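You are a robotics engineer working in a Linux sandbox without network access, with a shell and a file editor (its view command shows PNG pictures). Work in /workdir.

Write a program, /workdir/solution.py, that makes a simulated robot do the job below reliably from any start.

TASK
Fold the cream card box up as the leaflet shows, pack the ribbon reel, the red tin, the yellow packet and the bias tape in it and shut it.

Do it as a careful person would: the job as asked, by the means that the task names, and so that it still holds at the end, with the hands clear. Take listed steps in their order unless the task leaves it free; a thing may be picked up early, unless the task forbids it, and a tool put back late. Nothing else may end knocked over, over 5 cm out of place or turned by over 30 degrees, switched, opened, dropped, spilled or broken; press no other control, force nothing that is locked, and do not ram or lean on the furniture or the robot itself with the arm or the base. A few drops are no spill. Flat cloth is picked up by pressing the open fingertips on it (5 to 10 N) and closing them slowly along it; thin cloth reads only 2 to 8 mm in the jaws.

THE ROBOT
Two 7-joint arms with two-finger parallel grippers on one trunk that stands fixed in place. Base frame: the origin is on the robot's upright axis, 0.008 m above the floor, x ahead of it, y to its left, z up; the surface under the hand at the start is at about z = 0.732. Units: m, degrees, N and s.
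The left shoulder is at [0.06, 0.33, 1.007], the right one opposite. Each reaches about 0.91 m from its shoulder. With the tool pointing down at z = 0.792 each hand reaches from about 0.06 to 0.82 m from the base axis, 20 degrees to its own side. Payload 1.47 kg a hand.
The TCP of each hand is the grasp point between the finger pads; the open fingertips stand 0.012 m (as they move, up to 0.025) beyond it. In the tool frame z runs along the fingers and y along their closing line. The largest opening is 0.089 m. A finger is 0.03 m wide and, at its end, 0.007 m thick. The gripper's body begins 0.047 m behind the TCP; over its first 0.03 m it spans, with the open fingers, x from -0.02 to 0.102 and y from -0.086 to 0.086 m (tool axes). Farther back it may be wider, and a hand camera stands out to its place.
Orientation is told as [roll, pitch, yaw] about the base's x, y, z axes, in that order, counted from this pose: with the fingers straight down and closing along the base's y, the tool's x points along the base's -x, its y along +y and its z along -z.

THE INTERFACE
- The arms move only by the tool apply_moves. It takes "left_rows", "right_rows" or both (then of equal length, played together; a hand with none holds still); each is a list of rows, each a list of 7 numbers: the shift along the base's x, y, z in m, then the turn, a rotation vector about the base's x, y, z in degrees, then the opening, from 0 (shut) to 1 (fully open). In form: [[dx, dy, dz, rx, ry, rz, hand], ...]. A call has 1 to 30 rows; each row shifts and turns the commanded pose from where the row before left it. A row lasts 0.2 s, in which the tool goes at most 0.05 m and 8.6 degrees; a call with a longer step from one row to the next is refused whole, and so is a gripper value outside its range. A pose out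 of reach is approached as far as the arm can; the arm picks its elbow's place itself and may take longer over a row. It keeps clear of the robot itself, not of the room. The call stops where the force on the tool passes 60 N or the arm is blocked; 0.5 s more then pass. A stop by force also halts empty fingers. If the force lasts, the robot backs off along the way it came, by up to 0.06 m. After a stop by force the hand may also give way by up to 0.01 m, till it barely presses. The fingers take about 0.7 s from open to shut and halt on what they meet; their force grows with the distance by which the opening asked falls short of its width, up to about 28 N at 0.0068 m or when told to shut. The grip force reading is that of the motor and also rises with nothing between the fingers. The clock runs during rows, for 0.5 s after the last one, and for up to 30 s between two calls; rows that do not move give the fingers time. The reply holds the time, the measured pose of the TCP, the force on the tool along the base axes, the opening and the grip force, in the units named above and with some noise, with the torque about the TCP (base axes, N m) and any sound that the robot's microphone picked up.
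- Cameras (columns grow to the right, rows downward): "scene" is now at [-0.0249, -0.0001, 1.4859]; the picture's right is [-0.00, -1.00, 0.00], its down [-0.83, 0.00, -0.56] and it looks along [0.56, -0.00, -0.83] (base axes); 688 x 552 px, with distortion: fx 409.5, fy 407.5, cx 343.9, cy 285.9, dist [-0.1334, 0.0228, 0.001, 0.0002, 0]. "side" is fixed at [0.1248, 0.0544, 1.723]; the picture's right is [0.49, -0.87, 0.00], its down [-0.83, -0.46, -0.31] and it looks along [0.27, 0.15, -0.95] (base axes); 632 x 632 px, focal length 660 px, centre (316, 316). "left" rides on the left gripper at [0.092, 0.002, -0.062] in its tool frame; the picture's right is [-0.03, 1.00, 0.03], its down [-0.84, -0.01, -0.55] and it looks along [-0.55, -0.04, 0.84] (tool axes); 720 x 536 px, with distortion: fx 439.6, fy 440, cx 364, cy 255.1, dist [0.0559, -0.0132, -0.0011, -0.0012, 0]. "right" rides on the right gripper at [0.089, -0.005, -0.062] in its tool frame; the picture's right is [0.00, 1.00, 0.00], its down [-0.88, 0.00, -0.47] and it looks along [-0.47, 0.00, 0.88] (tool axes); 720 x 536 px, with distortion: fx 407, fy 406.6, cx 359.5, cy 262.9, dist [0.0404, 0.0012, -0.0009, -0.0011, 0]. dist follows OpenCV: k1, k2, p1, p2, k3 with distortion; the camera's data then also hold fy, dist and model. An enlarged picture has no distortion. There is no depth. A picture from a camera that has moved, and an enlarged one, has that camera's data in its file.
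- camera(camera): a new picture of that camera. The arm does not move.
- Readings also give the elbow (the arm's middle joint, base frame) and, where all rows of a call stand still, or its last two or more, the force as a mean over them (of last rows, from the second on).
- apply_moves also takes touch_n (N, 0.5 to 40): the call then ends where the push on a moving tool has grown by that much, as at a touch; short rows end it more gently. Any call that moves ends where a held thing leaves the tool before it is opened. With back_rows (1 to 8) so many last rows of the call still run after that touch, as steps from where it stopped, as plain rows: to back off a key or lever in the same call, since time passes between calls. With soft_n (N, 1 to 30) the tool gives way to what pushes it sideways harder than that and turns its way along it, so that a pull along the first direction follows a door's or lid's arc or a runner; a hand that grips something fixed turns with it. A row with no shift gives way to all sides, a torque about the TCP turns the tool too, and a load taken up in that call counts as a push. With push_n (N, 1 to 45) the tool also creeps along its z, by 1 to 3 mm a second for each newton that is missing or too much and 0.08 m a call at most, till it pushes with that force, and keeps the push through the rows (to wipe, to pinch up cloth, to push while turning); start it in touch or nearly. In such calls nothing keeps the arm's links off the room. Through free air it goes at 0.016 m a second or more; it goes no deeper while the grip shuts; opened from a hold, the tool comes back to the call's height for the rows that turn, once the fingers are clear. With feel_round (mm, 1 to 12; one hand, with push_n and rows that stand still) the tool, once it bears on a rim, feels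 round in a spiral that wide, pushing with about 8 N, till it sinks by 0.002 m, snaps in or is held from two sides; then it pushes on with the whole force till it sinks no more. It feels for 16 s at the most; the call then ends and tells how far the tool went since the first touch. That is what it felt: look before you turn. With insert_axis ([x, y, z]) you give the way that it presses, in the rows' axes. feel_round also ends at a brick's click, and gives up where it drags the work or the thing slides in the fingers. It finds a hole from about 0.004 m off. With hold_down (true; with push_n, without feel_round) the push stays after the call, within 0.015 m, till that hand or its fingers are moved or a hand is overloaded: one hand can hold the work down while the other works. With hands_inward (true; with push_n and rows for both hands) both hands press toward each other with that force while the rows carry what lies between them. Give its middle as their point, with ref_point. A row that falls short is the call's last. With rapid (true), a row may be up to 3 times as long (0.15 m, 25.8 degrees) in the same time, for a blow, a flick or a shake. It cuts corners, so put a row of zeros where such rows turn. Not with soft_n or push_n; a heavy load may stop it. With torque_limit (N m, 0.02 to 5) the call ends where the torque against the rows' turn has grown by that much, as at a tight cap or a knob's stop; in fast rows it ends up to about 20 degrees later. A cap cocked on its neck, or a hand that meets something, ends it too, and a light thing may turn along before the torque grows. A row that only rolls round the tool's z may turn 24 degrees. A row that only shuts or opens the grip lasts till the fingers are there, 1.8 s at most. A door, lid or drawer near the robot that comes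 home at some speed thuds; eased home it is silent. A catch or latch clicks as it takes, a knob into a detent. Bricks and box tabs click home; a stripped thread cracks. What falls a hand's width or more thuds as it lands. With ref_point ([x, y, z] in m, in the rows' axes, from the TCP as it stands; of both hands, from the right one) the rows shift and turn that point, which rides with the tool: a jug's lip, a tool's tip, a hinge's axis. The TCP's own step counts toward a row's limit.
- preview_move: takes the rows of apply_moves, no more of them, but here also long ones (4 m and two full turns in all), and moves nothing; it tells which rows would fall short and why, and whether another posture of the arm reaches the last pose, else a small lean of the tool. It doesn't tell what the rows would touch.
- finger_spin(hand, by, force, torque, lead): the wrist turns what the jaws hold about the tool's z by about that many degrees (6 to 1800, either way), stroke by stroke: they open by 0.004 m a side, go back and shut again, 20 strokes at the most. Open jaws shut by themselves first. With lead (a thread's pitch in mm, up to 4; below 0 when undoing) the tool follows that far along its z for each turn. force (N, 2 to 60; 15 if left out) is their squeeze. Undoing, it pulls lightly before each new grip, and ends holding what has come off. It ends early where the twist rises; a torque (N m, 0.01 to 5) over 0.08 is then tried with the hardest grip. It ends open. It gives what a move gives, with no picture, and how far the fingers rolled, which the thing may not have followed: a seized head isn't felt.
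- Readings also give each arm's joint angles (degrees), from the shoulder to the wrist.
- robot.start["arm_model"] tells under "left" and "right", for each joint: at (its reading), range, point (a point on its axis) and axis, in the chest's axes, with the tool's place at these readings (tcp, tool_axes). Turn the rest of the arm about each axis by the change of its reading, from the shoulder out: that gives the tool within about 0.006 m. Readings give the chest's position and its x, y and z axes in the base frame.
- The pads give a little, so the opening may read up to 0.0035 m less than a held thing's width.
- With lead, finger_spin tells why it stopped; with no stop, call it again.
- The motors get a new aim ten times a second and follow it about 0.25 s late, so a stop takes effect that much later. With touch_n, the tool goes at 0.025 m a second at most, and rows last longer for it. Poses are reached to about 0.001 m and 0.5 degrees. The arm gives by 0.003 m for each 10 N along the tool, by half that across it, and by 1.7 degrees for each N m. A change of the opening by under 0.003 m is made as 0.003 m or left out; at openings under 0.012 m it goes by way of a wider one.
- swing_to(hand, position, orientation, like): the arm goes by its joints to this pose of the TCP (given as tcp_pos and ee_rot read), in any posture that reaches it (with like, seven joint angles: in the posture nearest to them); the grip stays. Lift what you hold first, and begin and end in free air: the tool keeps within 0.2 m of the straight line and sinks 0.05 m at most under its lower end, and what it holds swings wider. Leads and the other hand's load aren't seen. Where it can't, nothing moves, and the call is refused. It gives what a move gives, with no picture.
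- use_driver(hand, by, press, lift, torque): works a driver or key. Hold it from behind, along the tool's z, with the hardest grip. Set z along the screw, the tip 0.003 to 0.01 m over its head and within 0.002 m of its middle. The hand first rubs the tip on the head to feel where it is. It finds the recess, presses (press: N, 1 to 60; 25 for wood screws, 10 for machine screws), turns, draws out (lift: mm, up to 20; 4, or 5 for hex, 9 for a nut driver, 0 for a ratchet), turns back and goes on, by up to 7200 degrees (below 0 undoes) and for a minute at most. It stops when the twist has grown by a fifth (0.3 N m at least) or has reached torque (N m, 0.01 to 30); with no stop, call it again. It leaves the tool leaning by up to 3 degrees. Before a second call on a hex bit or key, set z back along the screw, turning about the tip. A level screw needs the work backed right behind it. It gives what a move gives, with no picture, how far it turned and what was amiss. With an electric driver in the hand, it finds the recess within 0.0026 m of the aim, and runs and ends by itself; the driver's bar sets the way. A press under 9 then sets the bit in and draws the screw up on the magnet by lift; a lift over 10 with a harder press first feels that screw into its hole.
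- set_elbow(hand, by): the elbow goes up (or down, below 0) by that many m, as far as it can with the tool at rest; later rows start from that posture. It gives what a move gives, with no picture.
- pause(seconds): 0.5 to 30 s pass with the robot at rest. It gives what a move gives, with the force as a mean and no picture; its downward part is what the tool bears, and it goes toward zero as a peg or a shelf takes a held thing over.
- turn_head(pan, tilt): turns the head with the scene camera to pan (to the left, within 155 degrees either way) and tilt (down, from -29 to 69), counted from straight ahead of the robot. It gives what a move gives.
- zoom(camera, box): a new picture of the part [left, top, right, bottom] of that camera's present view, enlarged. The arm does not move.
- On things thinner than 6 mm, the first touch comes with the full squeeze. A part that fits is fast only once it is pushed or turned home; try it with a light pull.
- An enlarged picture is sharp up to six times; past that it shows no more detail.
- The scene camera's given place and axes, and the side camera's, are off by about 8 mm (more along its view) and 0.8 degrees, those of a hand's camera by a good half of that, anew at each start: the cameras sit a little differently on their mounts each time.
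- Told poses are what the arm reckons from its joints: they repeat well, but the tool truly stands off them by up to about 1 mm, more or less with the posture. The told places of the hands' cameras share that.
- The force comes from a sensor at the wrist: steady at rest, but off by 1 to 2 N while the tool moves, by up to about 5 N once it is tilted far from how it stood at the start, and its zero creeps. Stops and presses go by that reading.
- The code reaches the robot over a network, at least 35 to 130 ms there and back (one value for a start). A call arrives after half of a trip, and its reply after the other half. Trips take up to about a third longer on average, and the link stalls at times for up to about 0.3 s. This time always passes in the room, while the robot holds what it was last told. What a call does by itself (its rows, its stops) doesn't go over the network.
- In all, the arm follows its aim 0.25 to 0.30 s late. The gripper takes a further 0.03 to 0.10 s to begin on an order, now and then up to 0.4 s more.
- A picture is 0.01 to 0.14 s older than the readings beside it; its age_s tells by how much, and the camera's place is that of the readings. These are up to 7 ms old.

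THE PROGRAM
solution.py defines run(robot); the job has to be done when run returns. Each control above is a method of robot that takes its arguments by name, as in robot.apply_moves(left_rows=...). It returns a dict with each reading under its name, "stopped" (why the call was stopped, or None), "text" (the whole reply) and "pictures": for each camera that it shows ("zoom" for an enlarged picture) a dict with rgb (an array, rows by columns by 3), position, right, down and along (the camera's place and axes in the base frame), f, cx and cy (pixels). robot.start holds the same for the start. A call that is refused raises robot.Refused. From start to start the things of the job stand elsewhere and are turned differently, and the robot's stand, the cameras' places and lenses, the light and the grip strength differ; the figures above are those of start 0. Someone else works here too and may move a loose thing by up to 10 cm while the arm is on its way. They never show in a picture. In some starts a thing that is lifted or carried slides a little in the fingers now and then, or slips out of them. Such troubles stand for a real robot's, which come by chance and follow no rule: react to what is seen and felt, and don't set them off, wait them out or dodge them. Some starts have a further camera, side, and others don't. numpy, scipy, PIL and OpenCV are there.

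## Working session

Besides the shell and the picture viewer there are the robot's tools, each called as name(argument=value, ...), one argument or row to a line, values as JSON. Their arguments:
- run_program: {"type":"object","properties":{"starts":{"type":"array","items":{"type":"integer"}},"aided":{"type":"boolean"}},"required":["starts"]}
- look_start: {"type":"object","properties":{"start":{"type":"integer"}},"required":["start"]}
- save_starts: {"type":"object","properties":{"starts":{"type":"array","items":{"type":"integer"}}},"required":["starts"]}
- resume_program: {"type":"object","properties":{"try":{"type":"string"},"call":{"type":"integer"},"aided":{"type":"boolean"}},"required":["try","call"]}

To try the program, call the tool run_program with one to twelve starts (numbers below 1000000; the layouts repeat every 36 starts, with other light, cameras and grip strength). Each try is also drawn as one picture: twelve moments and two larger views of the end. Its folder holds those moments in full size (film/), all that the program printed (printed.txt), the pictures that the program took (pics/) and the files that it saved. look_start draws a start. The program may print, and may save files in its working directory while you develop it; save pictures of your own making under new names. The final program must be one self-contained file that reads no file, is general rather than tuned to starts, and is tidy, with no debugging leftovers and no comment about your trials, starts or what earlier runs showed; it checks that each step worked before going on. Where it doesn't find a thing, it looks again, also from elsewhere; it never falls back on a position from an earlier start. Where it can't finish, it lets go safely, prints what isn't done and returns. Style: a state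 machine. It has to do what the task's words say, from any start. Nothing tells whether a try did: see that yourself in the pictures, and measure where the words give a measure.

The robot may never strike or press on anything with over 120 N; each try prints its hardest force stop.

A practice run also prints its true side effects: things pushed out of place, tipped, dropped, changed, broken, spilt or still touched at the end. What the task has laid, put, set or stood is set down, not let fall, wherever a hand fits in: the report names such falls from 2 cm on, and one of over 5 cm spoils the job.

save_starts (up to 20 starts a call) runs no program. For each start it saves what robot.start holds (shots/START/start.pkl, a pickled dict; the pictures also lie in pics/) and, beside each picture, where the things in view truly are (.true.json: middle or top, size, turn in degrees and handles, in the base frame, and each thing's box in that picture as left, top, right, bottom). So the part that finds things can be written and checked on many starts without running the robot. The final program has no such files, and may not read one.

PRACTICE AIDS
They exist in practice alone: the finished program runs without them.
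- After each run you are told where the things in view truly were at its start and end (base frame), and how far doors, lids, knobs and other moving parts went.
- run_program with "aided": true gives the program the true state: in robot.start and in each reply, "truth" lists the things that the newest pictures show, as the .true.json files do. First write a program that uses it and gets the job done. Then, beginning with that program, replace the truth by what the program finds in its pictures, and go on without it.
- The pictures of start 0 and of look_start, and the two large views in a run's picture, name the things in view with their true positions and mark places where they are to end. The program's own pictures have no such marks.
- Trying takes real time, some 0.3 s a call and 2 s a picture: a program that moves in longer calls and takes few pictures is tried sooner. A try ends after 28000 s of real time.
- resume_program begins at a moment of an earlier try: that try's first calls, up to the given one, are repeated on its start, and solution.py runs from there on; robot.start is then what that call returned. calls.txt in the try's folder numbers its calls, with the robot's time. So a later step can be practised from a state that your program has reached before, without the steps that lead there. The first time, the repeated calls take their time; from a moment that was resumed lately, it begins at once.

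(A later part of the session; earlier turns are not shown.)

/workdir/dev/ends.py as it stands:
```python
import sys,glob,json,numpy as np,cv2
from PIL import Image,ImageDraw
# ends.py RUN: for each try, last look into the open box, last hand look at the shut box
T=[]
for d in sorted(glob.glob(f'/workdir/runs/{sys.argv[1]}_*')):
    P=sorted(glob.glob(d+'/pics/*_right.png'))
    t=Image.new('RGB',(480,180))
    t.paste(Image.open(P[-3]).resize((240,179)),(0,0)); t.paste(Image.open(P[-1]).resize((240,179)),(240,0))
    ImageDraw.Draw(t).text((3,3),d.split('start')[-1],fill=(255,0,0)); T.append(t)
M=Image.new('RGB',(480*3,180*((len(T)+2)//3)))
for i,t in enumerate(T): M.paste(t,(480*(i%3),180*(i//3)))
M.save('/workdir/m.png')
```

run_program(
  starts=[1168,1169,1170,1171,1172,1173,1174,1175,1176,1177,1178,1179],
)

```text
start 1168: the program ran to its end; ended at 909 s after 441 calls; force stops 0; side effects: none; picture: runs/188_start1168/film.png
truly, at the start (base frame, m): cream card box middle [0.6, 0.146, 0.744], turned -1.0 degrees; ribbon reel middle [0.738, -0.099, 0.752], turned -32.0 degrees; cream card box inside top [0.6, 0.147, 0.745], turned -1.0 degrees; red tin middle [0.524, -0.112, 0.751], turned 117.0 degrees; yellow packet middle [0.632, -0.101, 0.75], turned -152.0 degrees; bias tape middle [0.817, -0.009, 0.752], turned -76.0 degrees; cream card box left back ear middle [0.489, 0.256, 0.744], turned to 0.0 degrees (shut 90.0, open 0.0); cream card box left side middle [0.487, 0.148, 0.744], turned to -0.0 degrees (shut 90.0, open 0.0); cream card box left lid wing middle [0.502, 0.363, 0.744], turned to 0.0 degrees (shut 90.0, open 0.0); cream card box back wall middle [0.602, 0.254, 0.744], turned to -0.0 degrees (shut 90.0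, open 0.0); cream card box lid middle [0.605, 0.357, 0.744], turned to 0.0 degrees (shut 90.0, open 0.0); cream card box left front ear middle [0.484, 0.041, 0.744], turned to -0.0 degrees (shut 90.0, open 0.0); cream card box inner wall middle [0.596, -0.022, 0.744], turned to -0.0 degrees (shut 90.0, open 0.0); cream card box right back ear middle [0.715, 0.251, 0.744], turned to 0.0 degrees (shut 90.0, open 0.0); cream card box wall top middle [0.597, 0.008, 0.744], turned to -0.0 degrees (shut 90.0, open 0.0); cream card box front wall middle [0.597, 0.037, 0.744], turned to -0.0 degrees (shut 90.0, open 0.0)
truly, at the end (base frame, m): cream card box middle [0.547, -0.054, 0.744], turned 6.0 degrees; ribbon reel middle [0.575, -0.017, 0.755], turned -108.0 degrees; cream card box inside top [0.547, -0.052, 0.745], turned 6.0 degrees; red tin middle [0.509, -0.019, 0.754], turned 108.0 degrees; yellow packet middle [0.588, -0.08, 0.753], turned -84.0 degrees; bias tape middle [0.511, -0.083, 0.755], turned -84.0 degrees
truly, parts that move: cream card box left back ear turns from 90 (shut) to 0 (open) degrees: 0 at the start, -27.9 to 172 on the way, 89.4 at the end; cream card box left side turns from 90 (shut) to 0 (open) degrees: -0 at the start, -0 to 146.6 on the way, 89.5 at the end; cream card box left lid wing turns from 90 (shut) to 0 (open) degrees: 0 at the start, -0.3 to 154.2 on the way, 91.4 at the end; cream card box back wall turns from 90 (shut) to 0 (open) degrees: -0 at the start, -0.1 to 90.5 on the way, 87.2 at the end; cream card box lid turns from 90 (shut) to 0 (open) degrees: 0 at the start, 0 to 93.1 on the way, 93.1 at the end; cream card box left front ear turns from 90 (shut) to 0 (open) degrees: -0 at the start, -27.9 to 172 on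 the way, 89.6 at the end; cream card box inner wall turns from 90 (shut) to 0 (open) degrees: -0 at the start, -0 to 129.4 on the way, 94.3 at the end; cream card box right back ear turns from 90 (shut) to 0 (open) degrees: 0 at the start, -32.7 to 172 on the way, 89.4 at the end
Setback in packing the items: the ribbon reel is not in the fingers.
The box is folded, packed and shut.

start 1169: the program ran to its end; ended at 805 s after 372 calls; force stops 0; side effects: none; picture: runs/188_start1169/film.png
truly, at the start (base frame, m): cream card box middle [0.554, 0.186, 0.734], turned -35.0 degrees; ribbon reel middle [0.333, -0.005, 0.742], turned -14.0 degrees; cream card box inside top [0.555, 0.188, 0.735], turned -35.0 degrees; red tin middle [0.5, -0.202, 0.742], turned -4.0 degrees; yellow packet middle [0.421, -0.118, 0.74], turned 154.0 degrees; bias tape middle [0.569, -0.137, 0.741], turned -57.0 degrees; cream card box left front ear middle [0.4, 0.163, 0.734], turned to -0.0 degrees (shut 90.0, open 0.0); cream card box front wall middle [0.492, 0.098, 0.734], turned to -0.0 degrees (shut 90.0, open 0.0); cream card box left side middle [0.461, 0.251, 0.734], turned to -0.0 degrees (shut 90.0, open 0.0); cream card box wall top middle [0.475, 0.073, 0.734], turned to -0.0 degrees (shut 90.0, open 0.0); cream card box inner wall middle [0.458, 0.049, 0.734], turned to -0.0 degrees (shut 90.0, open 0.0); cream card box left back ear middle [0.523, 0.339, 0.734], turned to 0.0 degrees (shut 90.0, open 0.0); cream card box right front ear middle [0.585, 0.033, 0.734], turned to -0.0 degrees (shut 90.0, open 0.0); cream card box back wall middle [0.616, 0.275, 0.734], turned to -0.0 degrees (shut 90.0, open 0.0); cream card box right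 side middle [0.647, 0.121, 0.734], turned to -0.0 degrees (shut 90.0, open 0.0); cream card box right back ear middle [0.708, 0.21, 0.734], turned to 0.0 degrees (shut 90.0, open 0.0)
truly, at the end (base frame, m): cream card box middle [0.453, 0.002, 0.734], turned -10.0 degrees; ribbon reel middle [0.491, 0.027, 0.745], turned -85.0 degrees; cream card box inside top [0.453, 0.004, 0.735], turned -10.0 degrees; red tin middle [0.425, 0.046, 0.745], turned -28.0 degrees; yellow packet middle [0.482, -0.036, 0.743], turned 80.0 degrees; bias tape middle [0.41, -0.017, 0.744], turned -100.0 degrees
truly, parts that move: cream card box left front ear turns from 90 (shut) to 0 (open) degrees: -0 at the start, -27.9 to 172 on the way, 89.6 at the end; cream card box front wall turns from 90 (shut) to 0 (open) degrees: -0 at the start, -0 to 90.5 on the way, 89.5 at the end; cream card box left side turns from 90 (shut) to 0 (open) degrees: -0 at the start, -0 to 146.8 on the way, 89.3 at the end; cream card box wall top turns from 90 (shut) to 0 (open) degrees: -0 at the start, -0 to 84 on the way, 80.7 at the end; cream card box inner wall turns from 90 (shut) to 0 (open) degrees: -0 at the start, -0 to 120.1 on the way, 98.4 at the end; cream card box left back ear turns from 90 (shut) to 0 (open) degrees: 0 at the start, -27.9 to 172 on the way, 89.4 at the end; cream card box right front ear turns from 90 (shut) to 0 (open) degrees: -0 at the start, -47.1 to 172 on the way, 89.6 at the end; cream card box back wall turns from 90 (shut) to 0 (open) degrees: -0 at the start, -0.1 to 90.5 on the way, 87.2 at the end
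The box is folded, packed and shut.

start 1170: the program ran to its end; ended at 814 s after 383 calls; force stops 0; side effects: none; picture: runs/188_start1170/film.png
truly, at the start (base frame, m): cream card box middle [0.6, 0.151, 0.742], turned -55.0 degrees; ribbon reel middle [0.377, -0.12, 0.751], turned 32.0 degrees; cream card box inside top [0.602, 0.152, 0.744], turned -55.0 degrees; red tin middle [0.389, -0.033, 0.75], turned 97.0 degrees; yellow packet middle [0.511, -0.064, 0.749], turned 126.0 degrees; bias tape middle [0.501, -0.171, 0.75], turned -145.0 degrees; cream card box left front ear middle [0.447, 0.181, 0.742], turned to -0.0 degrees (shut 90.0, open 0.0); cream card box left side middle [0.535, 0.243, 0.742], turned to -0.0 degrees (shut 90.0, open 0.0); cream card box front wall middle [0.512, 0.088, 0.742], turned to -0.0 degrees (shut 90.0, open 0.0); cream card box wall top middle [0.488, 0.071, 0.742], turned to -0.0 degrees (shut 90.0, open 0.0); cream card box inner wall middle [0.464, 0.054, 0.742], turned to -0.0 degrees (shut 90.0, open 0.0); cream card box right front ear middle [0.578, -0.003, 0.742], turned to -0.0 degrees (shut 90.0, open 0.0); cream card box left back ear middle [0.622, 0.305, 0.742], turned to 0.0 degrees (shut 90.0, open 0.0); cream card box back wall middle [0.688, 0.214, 0.742], turned to -0.0 degrees (shut 90.0, open 0.0); cream card box right side middle [0.666, 0.059, 0.742], turned to -0.0 degrees (shut 90.0, open 0.0); cream card box left lid wing middle [0.716, 0.359, 0.742], turned to 0.0 degrees (shut 90.0, open 0.0)
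truly, at the end (base frame, m): cream card box middle [0.519, -0.034, 0.742], turned 1.0 degrees; ribbon reel middle [0.551, -0.003, 0.754], turned -27.0 degrees; cream card box inside top [0.519, -0.032, 0.744], turned 1.0 degrees; red tin middle [0.485, 0.003, 0.753], turned 83.0 degrees; yellow packet middle [0.558, -0.064, 0.752], turned 91.0 degrees; bias tape middle [0.481, -0.062, 0.753], turned -89.0 degrees
truly, parts that move: cream card box left front ear turns from 90 (shut) to 0 (open) degrees: -0 at the start, -27.9 to 171 on the way, 89.6 at the end; cream card box left side turns from 90 (shut) to 0 (open) degrees: -0 at the start, -0 to 146.8 on the way, 89.4 at the end; cream card box front wall turns from 90 (shut) to 0 (open) degrees: -0 at the start, -0 to 90.6 on the way, 89.5 at the end; cream card box wall top turns from 90 (shut) to 0 (open) degrees: -0 at the start, -0 to 86.3 on the way, 83.6 at the end; cream card box inner wall turns from 90 (shut) to 0 (open) degrees: -0 at the start, -0 to 125.7 on the way, 95.6 at the end; cream card box right front ear turns from 90 (shut) to 0 (open) degrees: -0 at the start, -27.9 to 172 on the way, 89.6 at the end; cream card box left back ear turns from 90 (shut) to 0 (open) degrees: 0 at the start, -27.9 to 171.3 on the way, 89.4 at the end; cream card box back wall turns from 90 (shut) to 0 (open) degrees: -0 at the start, -0.1 to 90.5 on the way, 87.1 at the end
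The box is folded, packed and shut.

start 1171: the program ran to its end; ended at 691 s after 330 calls; force stops 0; side effects: none; picture: runs/188_start1171/film.png
truly, at the start (base frame, m): cream card box middle [0.439, 0.161, 0.742], turned 6.0 degrees; ribbon reel middle [0.43, -0.151, 0.751], turned 91.0 degrees; cream card box inside top [0.439, 0.163, 0.744], turned 6.0 degrees; red tin middle [0.376, -0.062, 0.75], turned -77.0 degrees; yellow packet middle [0.511, -0.095, 0.75], turned -133.0 degrees; bias tape middle [0.622, -0.059, 0.75], turned -65.0 degrees; cream card box back wall middle [0.428, 0.269, 0.742], turned to -0.0 degrees (shut 90.0, open 0.0); cream card box inner wall middle [0.457, -0.005, 0.742], turned to -0.0 degrees (shut 90.0, open 0.0); cream card box left side middle [0.327, 0.15, 0.742], turned to -0.0 degrees (shut 90.0, open 0.0); cream card box left back ear middle [0.316, 0.257, 0.742], turned to 0.0 degrees (shut 90.0, open 0.0); cream card box right side middle [0.552, 0.173, 0.742], turned to -0.0 degrees (shut 90.0, open 0.0); cream card box wall top middle [0.454, 0.024, 0.742], turned to -0.0 degrees (shut 90.0, open 0.0); cream card box right back ear middle [0.541, 0.28, 0.742], turned to 0.0 degrees (shut 90.0, open 0.0); cream card box front wall middle [0.451, 0.053, 0.742], turned to -0.0 degrees (shut 90.0, open 0.0); cream card box lid middle [0.418, 0.371, 0.742], turned to 0.0 degrees (shut 90.0, open 0.0); cream card box left front ear middle [0.338, 0.043, 0.742], turned to -0.0 degrees (shut 90.0, open 0.0)
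truly, at the end (base frame, m): cream card box middle [0.462, 0.054, 0.742], turned 15.0 degrees; ribbon reel middle [0.482, 0.092, 0.754], turned 76.0 degrees; cream card box inside top [0.462, 0.056, 0.744], turned 15.0 degrees; red tin middle [0.415, 0.082, 0.753], turned -91.0 degrees; yellow packet middle [0.504, 0.032, 0.753], turned 105.0 degrees; bias tape middle [0.429, 0.018, 0.753], turned -75.0 degrees; cream card box left back ear middle [0.387, 0.115, 0.769], turned to 89.5 degrees (shut 90.0, open 0.0); cream card box back wall middle [0.442, 0.134, 0.769], turned to 87.7 degrees (shut 90.0, open 0.0)
truly, parts that move: cream card box back wall turns from 90 (shut) to 0 (open) degrees: -0 at the start, -0.1 to 90.5 on the way, 87.7 at the end; cream card box inner wall turns from 90 (shut) to 0 (open) degrees: -0 at the start, -0 to 132.6 on the way, 95.6 at the end; cream card box left side turns from 90 (shut) to 0 (open) degrees: -0 at the start, -0 to 149.1 on the way, 89.8 at the end; cream card box left back ear turns from 90 (shut) to 0 (open) degrees: 0 at the start, -37.8 to 172 on the way, 89.5 at the end; cream card box right side turns from 90 (shut) to 0 (open) degrees: -0 at the start, -0 to 149.5 on the way, 90.1 at the end; cream card box wall top turns from 90 (shut) to 0 (open) degrees: -0 at the start, -0 to 85.7 on the way, 83.5 at the end; cream card box right back ear turns from 90 (shut) to 0 (open) degrees: 0 at the start, -39 to 172 on the way, 89.5 at the end; cream card box front wall turns from 90 (shut) to 0 (open) degrees: -0 at the start, -0 to 90.6 on the way, 89.5 at the end
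The box is folded, packed and shut.

start 1172: the program ran to its end; ended at 892 s after 429 calls; force stops 0; side effects: none; picture: runs/188_start1172/film.png
truly, at the start (base frame, m): cream card box middle [0.55, 0.173, 0.745], turned -7.0 degrees; ribbon reel middle [0.604, -0.174, 0.753], turned 110.0 degrees; cream card box inside top [0.55, 0.174, 0.746], turned -7.0 degrees; red tin middle [0.394, 0.034, 0.753], turned 7.0 degrees; yellow packet middle [0.524, -0.072, 0.752], turned -93.0 degrees; bias tape middle [0.42, -0.171, 0.752], turned -68.0 degrees; cream card box back wall middle [0.563, 0.28, 0.745], turned to -0.0 degrees (shut 90.0, open 0.0); cream card box right back ear middle [0.675, 0.266, 0.745], turned to 0.0 degrees (shut 90.0, open 0.0); cream card box right side middle [0.662, 0.159, 0.745], turned to -0.0 degrees (shut 90.0, open 0.0); leaflet middle [0.834, 0.274, 0.876], turned -89.0 degrees; cream card box lid middle [0.575, 0.382, 0.745], turned to 0.0 degrees (shut 90.0, open 0.0); cream card box right lid wing middle [0.678, 0.373, 0.745], turned to 0.0 degrees (shut 90.0, open 0.0); cream card box left back ear middle [0.451, 0.293, 0.745], turned to 0.0 degrees (shut 90.0, open 0.0); cream card box left side middle [0.438, 0.186, 0.745], turned to -0.0 degrees (shut 90.0, open 0.0); cream card box front wall middle [0.537, 0.065, 0.745], turned to -0.0 degrees (shut 90.0, open 0.0); cream card box right front ear middle [0.649, 0.052, 0.745], turned to -0.0 degrees (shut 90.0, open 0.0)
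truly, at the end (base frame, m): cream card box middle [0.44, 0.042, 0.745], turned 5.0 degrees; ribbon reel middle [0.469, 0.077, 0.756], turned 117.0 degrees; cream card box inside top [0.44, 0.043, 0.746], turned 5.0 degrees; red tin middle [0.402, 0.077, 0.756], turned -4.0 degrees; yellow packet middle [0.48, 0.014, 0.755], turned -85.0 degrees; bias tape middle [0.404, 0.014, 0.755], turned -85.0 degrees; cream card box left back ear middle [0.376, 0.115, 0.772], turned to 89.6 degrees (shut 90.0, open 0.0)
truly, parts that move: cream card box back wall turns from 90 (shut) to 0 (open) degrees: -0 at the start, -0 to 90.5 on the way, 87.1 at the end; cream card box right back ear turns from 90 (shut) to 0 (open) degrees: 0 at the start, -39.6 to 172 on the way, 89.4 at the end; cream card box right side turns from 90 (shut) to 0 (open) degrees: -0 at the start, -0 to 149.7 on the way, 89.5 at the end; cream card box lid turns from 90 (shut) to 0 (open) degrees: 0 at the start, -1.7 to 93.3 on the way, 93.3 at the end; cream card box right lid wing turns from 90 (shut) to 0 (open) degrees: 0 at the start, 0 to 155.5 on the way, 91.2 at the end; cream card box left back ear turns from 90 (shut) to 0 (open) degrees: 0 at the start, -29.8 to 172 on the way, 89.6 at the end; cream card box left side turns from 90 (shut) to 0 (open) degrees: -0 at the start, -0.1 to 147.3 on the way, 89.5 at the end; cream card box front wall turns from 90 (shut) to 0 (open) degrees: -0 at the start, -0 to 90.6 on the way, 89.5 at the end
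Setback in rolling the inner wall into its slots: the move was stopped: stopped in row 25 (right hand): the arm was blocked; the commanded pose is now the measured one.
Setback in packing the items: the ribbon reel is not in the fingers.
The box is folded, packed and shut.

start 1173: the program ran to its end; ended at 832 s after 386 calls; force stops 0; side effects: none; picture: runs/188_start1173/film.png
truly, at the start (base frame, m): cream card box middle [0.576, 0.167, 0.738], turned 8.0 degrees; ribbon reel middle [0.377, -0.109, 0.746], turned -82.0 degrees; cream card box inside top [0.576, 0.168, 0.74], turned 8.0 degrees; red tin middle [0.591, -0.174, 0.745], turned -18.0 degrees; yellow packet middle [0.375, 0.031, 0.744], turned -92.0 degrees; bias tape middle [0.446, -0.031, 0.746], turned 94.0 degrees; cream card box left side middle [0.464, 0.152, 0.738], turned to -0.0 degrees (shut 90.0, open 0.0); cream card box left back ear middle [0.45, 0.258, 0.738], turned to 0.0 degrees (shut 90.0, open 0.0); cream card box left front ear middle [0.478, 0.045, 0.738], turned to -0.0 degrees (shut 90.0, open 0.0); cream card box back wall middle [0.562, 0.274, 0.738], turned to -0.0 degrees (shut 90.0, open 0.0); cream card box left lid wing middle [0.446, 0.366, 0.738], turned to 0.0 degrees (shut 90.0, open 0.0); cream card box front wall middle [0.591, 0.059, 0.738], turned to -0.0 degrees (shut 90.0, open 0.0); cream card box lid middle [0.548, 0.376, 0.738], turned to -0.0 degrees (shut 90.0, open 0.0); cream card box wall top middle [0.595, 0.03, 0.738], turned to -0.0 degrees (shut 90.0, open 0.0); cream card box inner wall middle [0.598, 0.0, 0.738], turned to -0.0 degrees (shut 90.0, open 0.0); cream card box right side middle [0.688, 0.182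, 0.738], turned to -0.0 degrees (shut 90.0, open 0.0)
truly, at the end (base frame, m): cream card box middle [0.512, -0.014, 0.738], turned 5.0 degrees; ribbon reel middle [0.543, 0.022, 0.749], turned -151.0 degrees; cream card box inside top [0.512, -0.012, 0.74], turned 5.0 degrees; red tin middle [0.475, 0.024, 0.748], turned -28.0 degrees; yellow packet middle [0.552, -0.041, 0.747], turned -85.0 degrees; bias tape middle [0.477, -0.042, 0.749], turned 95.0 degrees
truly, parts that move: cream card box left side turns from 90 (shut) to 0 (open) degrees: -0 at the start, -0 to 147.1 on the way, 90.4 at the end; cream card box left back ear turns from 90 (shut) to 0 (open) degrees: 0 at the start, -29 to 170.8 on the way, 89.5 at the end; cream card box left front ear turns from 90 (shut) to 0 (open) degrees: -0 at the start, -29.1 to 172 on the way, 89.6 at the end; cream card box back wall turns from 90 (shut) to 0 (open) degrees: -0 at the start, -0.1 to 90.5 on the way, 87 at the end; cream card box left lid wing turns from 90 (shut) to 0 (open) degrees: 0 at the start, 0 to 156.3 on the way, 91.9 at the end; cream card box front wall turns from 90 (shut) to 0 (open) degrees: -0 at the start, -0 to 90.7 on the way, 89.5 at the end; cream card box lid turns from 90 (shut) to 0 (open) degrees: -0 at the start, -0 to 93.5 on the way, 93.5 at the end; cream card box wall top turns from 90 (shut) to 0 (open) degrees: -0 at the start, -0 to 86.3 on the way, 83 at the end
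Setback in laying the blank within reach: the fingers met something beside the yellow packet.
The box is folded, packed and shut.

start 1174: the program ran to its end; ended at 678 s after 325 calls; force stops 0; side effects: none; picture: runs/188_start1174/film.png
truly, at the start (base frame, m): cream card box middle [0.445, 0.124, 0.734], turned -7.0 degrees; ribbon reel middle [0.332, -0.173, 0.742], turned -69.0 degrees; cream card box inside top [0.445, 0.126, 0.736], turned -7.0 degrees; red tin middle [0.593, -0.119, 0.741], turned 35.0 degrees; yellow packet middle [0.392, -0.145, 0.741], turned -53.0 degrees; bias tape middle [0.491, -0.148, 0.741], turned -74.0 degrees; cream card box front wall middle [0.432, 0.016, 0.734], turned to -0.0 degrees (shut 90.0, open 0.0); cream card box right side middle [0.557, 0.111, 0.734], turned to -0.0 degrees (shut 90.0, open 0.0); cream card box wall top middle [0.429, -0.013, 0.734], turned to -0.0 degrees (shut 90.0, open 0.0); cream card box right front ear middle [0.545, 0.004, 0.734], turned to -0.0 degrees (shut 90.0, open 0.0); cream card box left side middle [0.332, 0.137, 0.734], turned to -0.0 degrees (shut 90.0, open 0.0); cream card box back wall middle [0.457, 0.231, 0.734], turned to -0.0 degrees (shut 90.0, open 0.0); cream card box inner wall middle [0.426, -0.043, 0.734], turned to -0.0 degrees (shut 90.0, open 0.0); cream card box left front ear middle [0.32, 0.03, 0.734], turned to -0.0 degrees (shut 90.0, open 0.0); cream card box right back ear middle [0.569, 0.218, 0.734], turned to 0.0 degrees (shut 90.0, open 0.0); cream card box left back ear middle [0.345, 0.244, 0.734], turned to 0.0 degrees (shut 90.0, open 0.0)
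truly, at the end (base frame, m): cream card box middle [0.446, 0.036, 0.734], turned 5.0 degrees; ribbon reel middle [0.473, 0.069, 0.745], turned -139.0 degrees; cream card box inside top [0.446, 0.038, 0.736], turned 5.0 degrees; red tin middle [0.406, 0.071, 0.744], turned 26.0 degrees; yellow packet middle [0.484, 0.008, 0.744], turned -85.0 degrees; bias tape middle [0.408, 0.006, 0.744], turned -85.0 degrees
truly, parts that move: cream card box front wall turns from 90 (shut) to 0 (open) degrees: -0 at the start, -0 to 90.8 on the way, 89.5 at the end; cream card box right side turns from 90 (shut) to 0 (open) degrees: -0 at the start, -0 to 148 on the way, 89.6 at the end; cream card box wall top turns from 90 (shut) to 0 (open) degrees: -0 at the start, -0 to 87.8 on the way, 84.4 at the end; cream card box right front ear turns from 90 (shut) to 0 (open) degrees: -0 at the start, -32.6 to 172 on the way, 89.6 at the end; cream card box left side turns from 90 (shut) to 0 (open) degrees: -0 at the start, -0 to 147 on the way, 89.5 at the end; cream card box back wall turns from 90 (shut) to 0 (open) degrees: -0 at the start, -0.1 to 90.5 on the way, 87.4 at the end; cream card box inner wall turns from 90 (shut) to 0 (open) degrees: -0 at the start, -0 to 128.6 on the way, 94.8 at the end; cream card box left front ear turns from 90 (shut) to 0 (open) degrees: -0 at the start, -28.5 to 171.8 on the way, 89.6 at the end
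The box is folded, packed and shut.

start 1175: the program ran to its end; ended at 777 s after 380 calls; force stops 0; side effects: none; picture: runs/188_start1175/film.png
truly, at the start (base frame, m): cream card box middle [0.485, 0.16, 0.75], turned -13.0 degrees; ribbon reel middle [0.304, -0.022, 0.758], turned 5.0 degrees; cream card box inside top [0.485, 0.162, 0.752], turned -13.0 degrees; red tin middle [0.402, -0.086, 0.758], turned -107.0 degrees; yellow packet middle [0.536, -0.078, 0.757], turned 168.0 degrees; bias tape middle [0.442, -0.169, 0.758], turned 171.0 degrees; cream card box left side middle [0.375, 0.186, 0.75], turned to -0.0 degrees (shut 90.0, open 0.0); cream card box left back ear middle [0.4, 0.291, 0.75], turned to 0.0 degrees (shut 90.0, open 0.0); cream card box back wall middle [0.51, 0.265, 0.75], turned to -0.0 degrees (shut 90.0, open 0.0); cream card box left front ear middle [0.35, 0.081, 0.75], turned to -0.0 degrees (shut 90.0, open 0.0); cream card box front wall middle [0.46, 0.055, 0.75], turned to -0.0 degrees (shut 90.0, open 0.0); cream card box wall top middle [0.453, 0.026, 0.75], turned to -0.0 degrees (shut 90.0, open 0.0); cream card box right side middle [0.595, 0.134, 0.75], turned to -0.0 degrees (shut 90.0, open 0.0); cream card box inner wall middle [0.446, -0.003, 0.75], turned to -0.0 degrees (shut 90.0, open 0.0); cream card box right back ear middle [0.62, 0.239, 0.75], turned to 0.0 degrees (shut 90.0, open 0.0); cream card box right front ear middle [0.57, 0.029, 0.75], turned to -0.0 degrees (shut 90.0, open 0.0)
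truly, at the end (base frame, m): cream card box middle [0.489, 0.045, 0.75], turned 20.0 degrees; ribbon reel middle [0.512, 0.087, 0.761], turned -21.0 degrees; cream card box inside top [0.488, 0.046, 0.752], turned 20.0 degrees; red tin middle [0.445, 0.069, 0.761], turned -87.0 degrees; yellow packet middle [0.534, 0.03, 0.76], turned 110.0 degrees; bias tape middle [0.462, 0.009, 0.761], turned 111.0 degrees
truly, parts that move: cream card box left side turns from 90 (shut) to 0 (open) degrees: -0 at the start, -0 to 152.1 on the way, 91 at the end; cream card box left back ear turns from 90 (shut) to 0 (open) degrees: 0 at the start, -49.2 to 172 on the way, 89.5 at the end; cream card box back wall turns from 90 (shut) to 0 (open) degrees: -0 at the start, -0.1 to 90.5 on the way, 87.3 at the end; cream card box left front ear turns from 90 (shut) to 0 (open) degrees: -0 at the start, -49.3 to 172 on the way, 89.6 at the end; cream card box front wall turns from 90 (shut) to 0 (open) degrees: -0 at the start, -0 to 90.6 on the way, 89.5 at the end; cream card box wall top turns from 90 (shut) to 0 (open) degrees: -0 at the start, -0 to 84.6 on the way, 82.3 at the end; cream card box right side turns from 90 (shut) to 0 (open) degrees: -0 at the start, -0 to 150.7 on the way, 90.4 at the end; cream card box inner wall turns from 90 (shut) to 0 (open) degrees: -0 at the start, -0 to 130.9 on the way, 96.9 at the end
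The box is folded, packed and shut.

start 1176: the program ran to its end; ended at 742 s after 348 calls; force stops 0; side effects: none; picture: runs/188_start1176/film.png
truly, at the start (base frame, m): cream card box middle [0.599, 0.17, 0.746], turned 14.0 degrees; ribbon reel middle [0.69, -0.125, 0.754], turned -166.0 degrees; cream card box inside top [0.598, 0.171, 0.747], turned 14.0 degrees; red tin middle [0.441, -0.14, 0.753], turned 10.0 degrees; yellow packet middle [0.577, -0.081, 0.752], turned -14.0 degrees; bias tape middle [0.555, -0.148, 0.753], turned -104.0 degrees; cream card box left side middle [0.489, 0.142, 0.746], turned to -0.0 degrees (shut 90.0, open 0.0); cream card box left back ear middle [0.463, 0.246, 0.746], turned to 0.0 degrees (shut 90.0, open 0.0); cream card box left front ear middle [0.516, 0.037, 0.746], turned to -0.0 degrees (shut 90.0, open 0.0); cream card box back wall middle [0.572, 0.275, 0.746], turned to -0.0 degrees (shut 90.0, open 0.0); cream card box front wall middle [0.626, 0.065, 0.746], turned to -0.0 degrees (shut 90.0, open 0.0); cream card box left lid wing middle [0.446, 0.352, 0.746], turned to 0.0 degrees (shut 90.0, open 0.0); cream card box wall top middle [0.633, 0.036, 0.746], turned to -0.0 degrees (shut 90.0, open 0.0); cream card box inner wall middle [0.641, 0.008, 0.746], turned to -0.0 degrees (shut 90.0, open 0.0); cream card box lid middle [0.546, 0.374, 0.746], turned to -0.0 degrees (shut 90.0, open 0.0); cream card box right side middle [0.708, 0.198, 0.746], turned to -0.0 degrees (shut 90.0, open 0.0)
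truly, at the end (base frame, m): cream card box middle [0.473, 0.011, 0.746], turned -1.0 degrees; ribbon reel middle [0.506, 0.042, 0.757], turned 178.0 degrees; cream card box inside top [0.473, 0.012, 0.747], turned -1.0 degrees; red tin middle [0.439, 0.05, 0.756], turned -20.0 degrees; yellow packet middle [0.51, -0.022, 0.755], turned -91.0 degrees; bias tape middle [0.433, -0.016, 0.756], turned -91.0 degrees
truly, parts that move: cream card box left side turns from 90 (shut) to 0 (open) degrees: -0 at the start, -0 to 150.2 on the way, 90 at the end; cream card box left back ear turns from 90 (shut) to 0 (open) degrees: 0 at the start, -42.1 to 172 on the way, 89.4 at the end; cream card box left front ear turns from 90 (shut) to 0 (open) degrees: -0 at the start, -42.2 to 170.3 on the way, 89.6 at the end; cream card box back wall turns from 90 (shut) to 0 (open) degrees: -0 at the start, -0.1 to 90.6 on the way, 87 at the end; cream card box front wall turns from 90 (shut) to 0 (open) degrees: -0 at the start, -0 to 90.6 on the way, 89.5 at the end; cream card box left lid wing turns from 90 (shut) to 0 (open) degrees: 0 at the start, -0.7 to 154 on the way, 90.9 at the end; cream card box wall top turns from 90 (shut) to 0 (open) degrees: -0 at the start, -0.1 to 87.6 on the way, 83.8 at the end; cream card box inner wall turns from 90 (shut) to 0 (open) degrees: -0 at the start, -0.1 to 129.7 on the way, 95.4 at the end
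The box is folded, packed and shut.

start 1177: the program ran to its end; ended at 798 s after 398 calls; force stops 0; side effects: none; picture: runs/188_start1177/film.png
truly, at the start (base frame, m): cream card box middle [0.482, 0.165, 0.732], turned 35.0 degrees; ribbon reel middle [0.433, -0.058, 0.74], turned -30.0 degrees; cream card box inside top [0.481, 0.167, 0.733], turned 35.0 degrees; red tin middle [0.654, -0.01, 0.74], turned 158.0 degrees; yellow packet middle [0.646, -0.14, 0.739], turned -105.0 degrees; bias tape middle [0.549, -0.07, 0.74], turned -50.0 degrees; cream card box back wall middle [0.419, 0.253, 0.732], turned to -0.0 degrees (shut 90.0, open 0.0); cream card box left side middle [0.39, 0.1, 0.732], turned to -0.0 degrees (shut 90.0, open 0.0); cream card box left back ear middle [0.328, 0.187, 0.732], turned to 0.0 degrees (shut 90.0, open 0.0); cream card box right side middle [0.574, 0.231, 0.732], turned to -0.0 degrees (shut 90.0, open 0.0); cream card box front wall middle [0.545, 0.077, 0.732], turned to -0.0 degrees (shut 90.0, open 0.0); cream card box right back ear middle [0.512, 0.318, 0.732], turned to 0.0 degrees (shut 90.0, open 0.0); cream card box lid middle [0.36, 0.337, 0.732], turned to -0.0 degrees (shut 90.0, open 0.0); cream card box left front ear middle [0.452, 0.012, 0.732], turned to -0.0 degrees (shut 90.0, open 0.0); cream card box left lid wing middle [0.274, 0.281, 0.732], turned to 0.0 degrees (shut 90.0, open 0.0); cream card box wall top middle [0.562, 0.052, 0.732], turned to -0.0 degrees (shut 90.0, open 0.0)
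truly, at the end (base frame, m): cream card box middle [0.484, 0.012, 0.732], turned 4.0 degrees; ribbon reel middle [0.511, 0.045, 0.743], turned -57.0 degrees; cream card box inside top [0.483, 0.013, 0.733], turned 4.0 degrees; red tin middle [0.444, 0.047, 0.743], turned 148.0 degrees; yellow packet middle [0.521, -0.017, 0.742], turned -85.0 degrees; bias tape middle [0.446, -0.02, 0.743], turned -85.0 degrees
truly, parts that move: cream card box back wall turns from 90 (shut) to 0 (open) degrees: -0 at the start, -0.1 to 90.5 on the way, 87.1 at the end; cream card box left side turns from 90 (shut) to 0 (open) degrees: -0 at the start, -0 to 146.8 on the way, 89.4 at the end; cream card box left back ear turns from 90 (shut) to 0 (open) degrees: 0 at the start, -27.9 to 172 on the way, 89.4 at the end; cream card box right side turns from 90 (shut) to 0 (open) degrees: -0 at the start, -0 to 149 on the way, 89.4 at the end; cream card box front wall turns from 90 (shut) to 0 (open) degrees: -0 at the start, -0 to 90.5 on the way, 89.5 at the end; cream card box right back ear turns from 90 (shut) to 0 (open) degrees: 0 at the start, -36.7 to 172 on the way, 89.4 at the end; cream card box lid turns from 90 (shut) to 0 (open) degrees: -0 at the start, -0 to 93.1 on the way, 93.1 at the end; cream card box left front ear turns from 90 (shut) to 0 (open) degrees: -0 at the start, -27.9 to 172 on the way, 89.6 at the end
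Setback in laying the blank within reach: the ribbon reel is not in the fingers.
The box is folded, packed and shut.

start 1178: the program ran to its end; ended at 832 s after 401 calls; force stops 0; side effects: none; picture: runs/188_start1178/film.png
truly, at the start (base frame, m): cream card box middle [0.54, 0.165, 0.741], turned -4.0 degrees; ribbon reel middle [0.541, -0.118, 0.75], turned 85.0 degrees; cream card box inside top [0.54, 0.166, 0.742], turned -4.0 degrees; red tin middle [0.773, -0.149, 0.749], turned 110.0 degrees; yellow packet middle [0.65, -0.126, 0.749], turned -8.0 degrees; bias tape middle [0.649, -0.03, 0.749], turned -177.0 degrees; cream card box left side middle [0.427, 0.173, 0.741], turned to -0.0 degrees (shut 90.0, open 0.0); cream card box left back ear middle [0.435, 0.28, 0.741], turned to 0.0 degrees (shut 90.0, open 0.0); cream card box inner wall middle [0.528, -0.002, 0.741], turned to -0.0 degrees (shut 90.0, open 0.0); cream card box left front ear middle [0.419, 0.065, 0.741], turned to -0.0 degrees (shut 90.0, open 0.0); cream card box back wall middle [0.548, 0.273, 0.741], turned to -0.0 degrees (shut 90.0, open 0.0); cream card box wall top middle [0.53, 0.027, 0.741], turned to -0.0 degrees (shut 90.0, open 0.0); cream card box front wall middle [0.532, 0.057, 0.741], turned to -0.0 degrees (shut 90.0, open 0.0); cream card box left lid wing middle [0.453, 0.386, 0.741], turned to 0.0 degrees (shut 90.0, open 0.0); cream card box right front ear middle [0.645, 0.049, 0.741], turned to -0.0 degrees (shut 90.0, open 0.0); cream card box lid middle [0.555, 0.375, 0.741], turned to 0.0 degrees (shut 90.0, open 0.0)
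truly, at the end (base frame, m): cream card box middle [0.488, 0.026, 0.741], turned 10.0 degrees; ribbon reel middle [0.513, 0.061, 0.753], turned 65.0 degrees; cream card box inside top [0.488, 0.028, 0.742], turned 10.0 degrees; red tin middle [0.448, 0.055, 0.752], turned 120.0 degrees; yellow packet middle [0.53, 0.0, 0.752], turned -80.0 degrees; bias tape middle [0.456, -0.008, 0.752], turned 100.0 degrees
truly, parts that move: cream card box left side turns from 90 (shut) to 0 (open) degrees: -0 at the start, -0.1 to 146.8 on the way, 90.1 at the end; cream card box left back ear turns from 90 (shut) to 0 (open) degrees: 0 at the start, -27.9 to 171.8 on the way, 89.5 at the end; cream card box inner wall turns from 90 (shut) to 0 (open) degrees: -0 at the start, -0 to 133 on the way, 95.5 at the end; cream card box left front ear turns from 90 (shut) to 0 (open) degrees: -0 at the start, -27.9 to 172 on the way, 89.6 at the end; cream card box back wall turns from 90 (shut) to 0 (open) degrees: -0 at the start, -0.1 to 90.5 on the way, 87.4 at the end; cream card box wall top turns from 90 (shut) to 0 (open) degrees: -0 at the start, -0 to 86.6 on the way, 83.7 at the end; cream card box front wall turns from 90 (shut) to 0 (open) degrees: -0 at the start, -0 to 90.6 on the way, 89.5 at the end; cream card box left lid wing turns from 90 (shut) to 0 (open) degrees: 0 at the start, -0.6 to 157.2 on the way, 92.8 at the end
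Setback in laying the blank within reach: the bias tape is not in the fingers.
The box is folded, packed and shut.

start 1179: the program ran to its end; ended at 853 s after 395 calls; force stops 0; side effects: none; picture: runs/188_start1179/film.png
truly, at the start (base frame, m): cream card box middle [0.526, 0.139, 0.747], turned -79.0 degrees; ribbon reel middle [0.297, -0.032, 0.756], turned -136.0 degrees; cream card box inside top [0.527, 0.139, 0.749], turned -79.0 degrees; red tin middle [0.526, -0.181, 0.755], turned 161.0 degrees; yellow packet middle [0.474, -0.099, 0.755], turned -106.0 degrees; bias tape middle [0.375, -0.055, 0.755], turned -168.0 degrees; cream card box front wall middle [0.42, 0.118, 0.747], turned to -0.0 degrees (shut 90.0, open 0.0); cream card box left front ear middle [0.398, 0.229, 0.747], turned to -0.0 degrees (shut 90.0, open 0.0); cream card box wall top middle [0.39, 0.112, 0.747], turned to -0.0 degrees (shut 90.0, open 0.0); cream card box inner wall middle [0.361, 0.106, 0.747], turned to -0.0 degrees (shut 90.0, open 0.0); cream card box left side middle [0.504, 0.25, 0.747], turned to -0.0 degrees (shut 90.0, open 0.0); cream card box right front ear middle [0.442, 0.007, 0.747], turned to -0.0 degrees (shut 90.0, open 0.0); leaflet middle [0.831, -0.112, 0.878], turned -122.0 degrees; cream card box right side middle [0.548, 0.028, 0.747], turned to -0.0 degrees (shut 90.0, open 0.0); cream card box back wall middle [0.632, 0.16, 0.747], turned to -0.0 degrees (shut 90.0, open 0.0); cream card box left back ear middle [0.609, 0.27, 0.747], turned to 0.0 degrees (shut 90.0, open 0.0)
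truly, at the end (base frame, m): cream card box middle [0.493, 0.003, 0.747], turned 10.0 degrees; ribbon reel middle [0.516, 0.041, 0.759], turned -170.0 degrees; cream card box inside top [0.493, 0.004, 0.749], turned 10.0 degrees; red tin middle [0.451, 0.036, 0.758], turned 157.0 degrees; yellow packet middle [0.535, -0.021, 0.758], turned -79.0 degrees; bias tape middle [0.458, -0.03, 0.758], turned 101.0 degrees
truly, parts that move: cream card box front wall turns from 90 (shut) to 0 (open) degrees: -0 at the start, -0 to 90.5 on the way, 89.5 at the end; cream card box left front ear turns from 90 (shut) to 0 (open) degrees: -0 at the start, -38 to 171.5 on the way, 89.6 at the end; cream card box wall top turns from 90 (shut) to 0 (open) degrees: -0 at the start, -0 to 86.7 on the way, 84.8 at the end; cream card box inner wall turns from 90 (shut) to 0 (open) degrees: -0 at the start, -0 to 111.8 on the way, 94.4 at the end; cream card box left side turns from 90 (shut) to 0 (open) degrees: -0 at the start, -0 to 149.2 on the way, 89.4 at the end; cream card box right front ear turns from 90 (shut) to 0 (open) degrees: -0 at the start, -33.8 to 172 on the way, 89.6 at the end; cream card box right side turns from 90 (shut) to 0 (open) degrees: -0 at the start, -0 to 148.3 on the way, 89 at the end; cream card box back wall turns from 90 (shut) to 0 (open) degrees: -0 at the start, -0.1 to 90.6 on the way, 87.1 at the end
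The box is folded, packed and shut.
```

```bash
cd /workdir && python3 dev/ends.py 188; grep -n "blocked\|stopped" runs/188_start1172/calls.txt | cut -c1-400; cat runs/188_start1172/printed.txt
```

```text
Setback in rolling the inner wall into its slots: the move was stopped: stopped in row 25 (right hand): the arm was blocked; the commanded pose is now the measured one.
Setback in packing the items: the ribbon reel is not in the fingers.
The box is folded, packed and shut.
```

View /workdir/m.png

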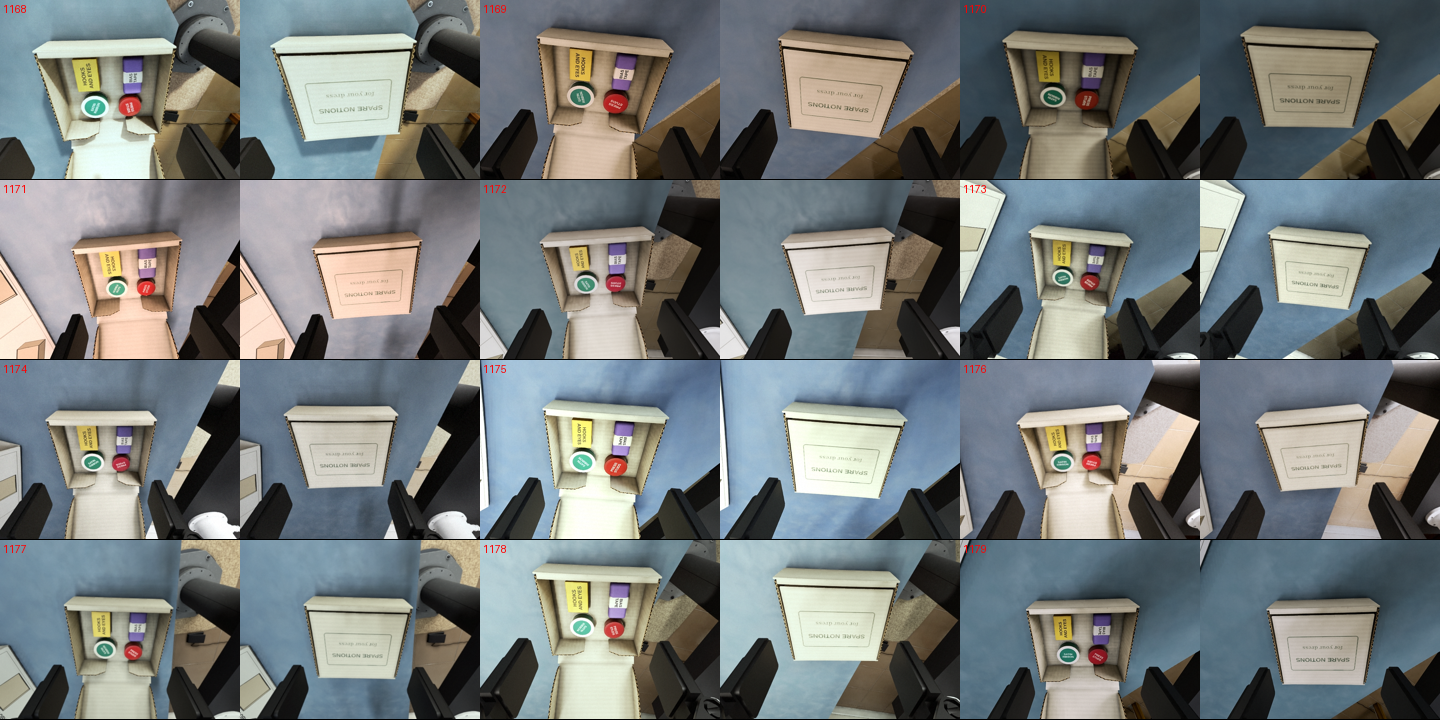

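```bash
cd /workdir && ls runs/188_start1172 runs/188_start1172/film; ls runs/188_start1172/pics | tr '\n' ' ' | sed 's/[0-9_a-z]*\.json//g'; echo; sed -n 1,5p runs/188_start1172/calls.txt | cut -c1-250; wc -l runs/188_start1172/calls.txt
```

```text
runs/188_start1172:
calls.txt
film
film.png
pics
printed.txt
solution.py

runs/188_start1172/film:
00_0s.png
01_33s.png
02_70s.png
03_106s.png
04_151s.png
05_221s.png
06_346s.png
07_473s.png
08_613s.png
09_682s.png
10_766s.png
11_892s.png
 000_left.png  000_right.png  000_scene.png  000_side.png  004_scene.png  005_zoom.png  006_scene.png  007_zoom.png  017_right.png  021_left.png  024_left.png  030_right.png  034_right.png  047_right.png  050_right.png  064_left.png  082_left.png  086_left.png  094_left.png  115_left.png  133_left.png  144_left.png  154_left.png  159_right.png  166_right.png  177_right.png  187_right.png  224_scene.png  225_zoom.png  227_right.png  233_right.png  259_right.png  266_right.png  268_left.png  276_left.png  292_left.png  308_left.png  311_left.png  319_left.png  336_right.png  362_scene.png  363_zoom.png  365_right.png  368_right.png  371_right.png  385_scene.png  386_zoom.png  388_right.png  392_scene.png  393_zoom.png  395_right.png  398_right.png  401_right.png  409_right.png  412_right.png  415_right.png  424_right.png  427_right.png  430_right.png  439_right.png  442_right.png  445_right.png  453_right.png  455_right.png  477_right.png 
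1 5.2 s swing_to
2 10.0 s swing_to
3 10.1 s camera
4 10.2 s zoom
5 10.7 s camera
429 runs/188_start1172/calls.txt
```

```bash
cd /workdir && sed -n 160,235p runs/188_start1172/calls.txt | tr '\n' ';'; python3 - <<'E'
from PIL import Image
d='runs/188_start1172/pics/'
ims=[Image.open(d+n).resize((480,360)) for n in ('187_right.png','225_zoom.png','227_right.png','233_right.png','259_right.png','266_right.png')]
m=Image.new('RGB',(1440,720))
for i,im in enumerate(ims): m.paste(im,(480*(i%3),360*(i//3)))
m.save('m.png')
E
```

```text
160 334.2 s apply_moves;161 335.4 s apply_moves;162 339.9 s apply_moves;163 341.7 s apply_moves;164 346.0 s apply_moves;165 347.4 s apply_moves;166 353.1 s apply_moves;167 359.8 s apply_moves;168 361.0 s apply_moves;169 362.5 s apply_moves;170 365.1 s apply_moves;171 366.4 s apply_moves;172 368.4 s apply_moves;173 370.8 s apply_moves;174 377.0 s apply_moves;175 378.1 s pause;176 381.5 s apply_moves;177 383.8 s apply_moves;178 384.8 s apply_moves;179 387.1 s apply_moves;180 388.3 s apply_moves;181 389.4 s apply_moves;182 393.5 s apply_moves;183 395.7 s apply_moves;184 398.8 s swing_to;185 402.0 s swing_to;186 402.1 s camera;187 402.2 s zoom;188 406.7 s apply_moves;189 406.8 s camera;190 410.9 s apply_moves;191 412.6 s apply_moves;192 414.4 s apply_moves;193 416.1 s apply_moves;194 417.5 s apply_moves;195 417.6 s camera;196 421.4 s apply_moves;197 423.0 s apply_moves;198 424.5 s apply_moves;199 425.7 s apply_moves;200 427.0 s apply_moves;201 433.6 s apply_moves;202 435.6 s apply_moves;203 439.5 s apply_moves;204 446.2 s apply_moves;205 447.6 s apply_moves;206 448.9 s apply_moves;207 450.2 s apply_moves;208 451.6 s apply_moves;209 452.9 s apply_moves;210 454.9 s apply_moves;211 457.2 s apply_moves;212 462.4 s apply_moves;213 464.5 s apply_moves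;214 468.7 s apply_moves;215 471.0 s apply_moves;216 473.4 s apply_moves;217 476.2 s apply_moves;218 476.3 s camera;219 480.1 s apply_moves;220 481.6 s apply_moves;221 483.7 s apply_moves;222 487.5 s apply_moves;223 489.2 s apply_moves;224 493.0 s apply_moves;225 493.1 s camera;226 495.1 s apply_moves;227 495.2 s camera;228 498.4 s apply_moves;229 500.0 s apply_moves;230 501.9 s apply_moves;231 503.5 s apply_moves;232 504.8 s apply_moves;233 507.0 s apply_moves;234 507.2 s camera;235 509.5 s apply_moves;
```

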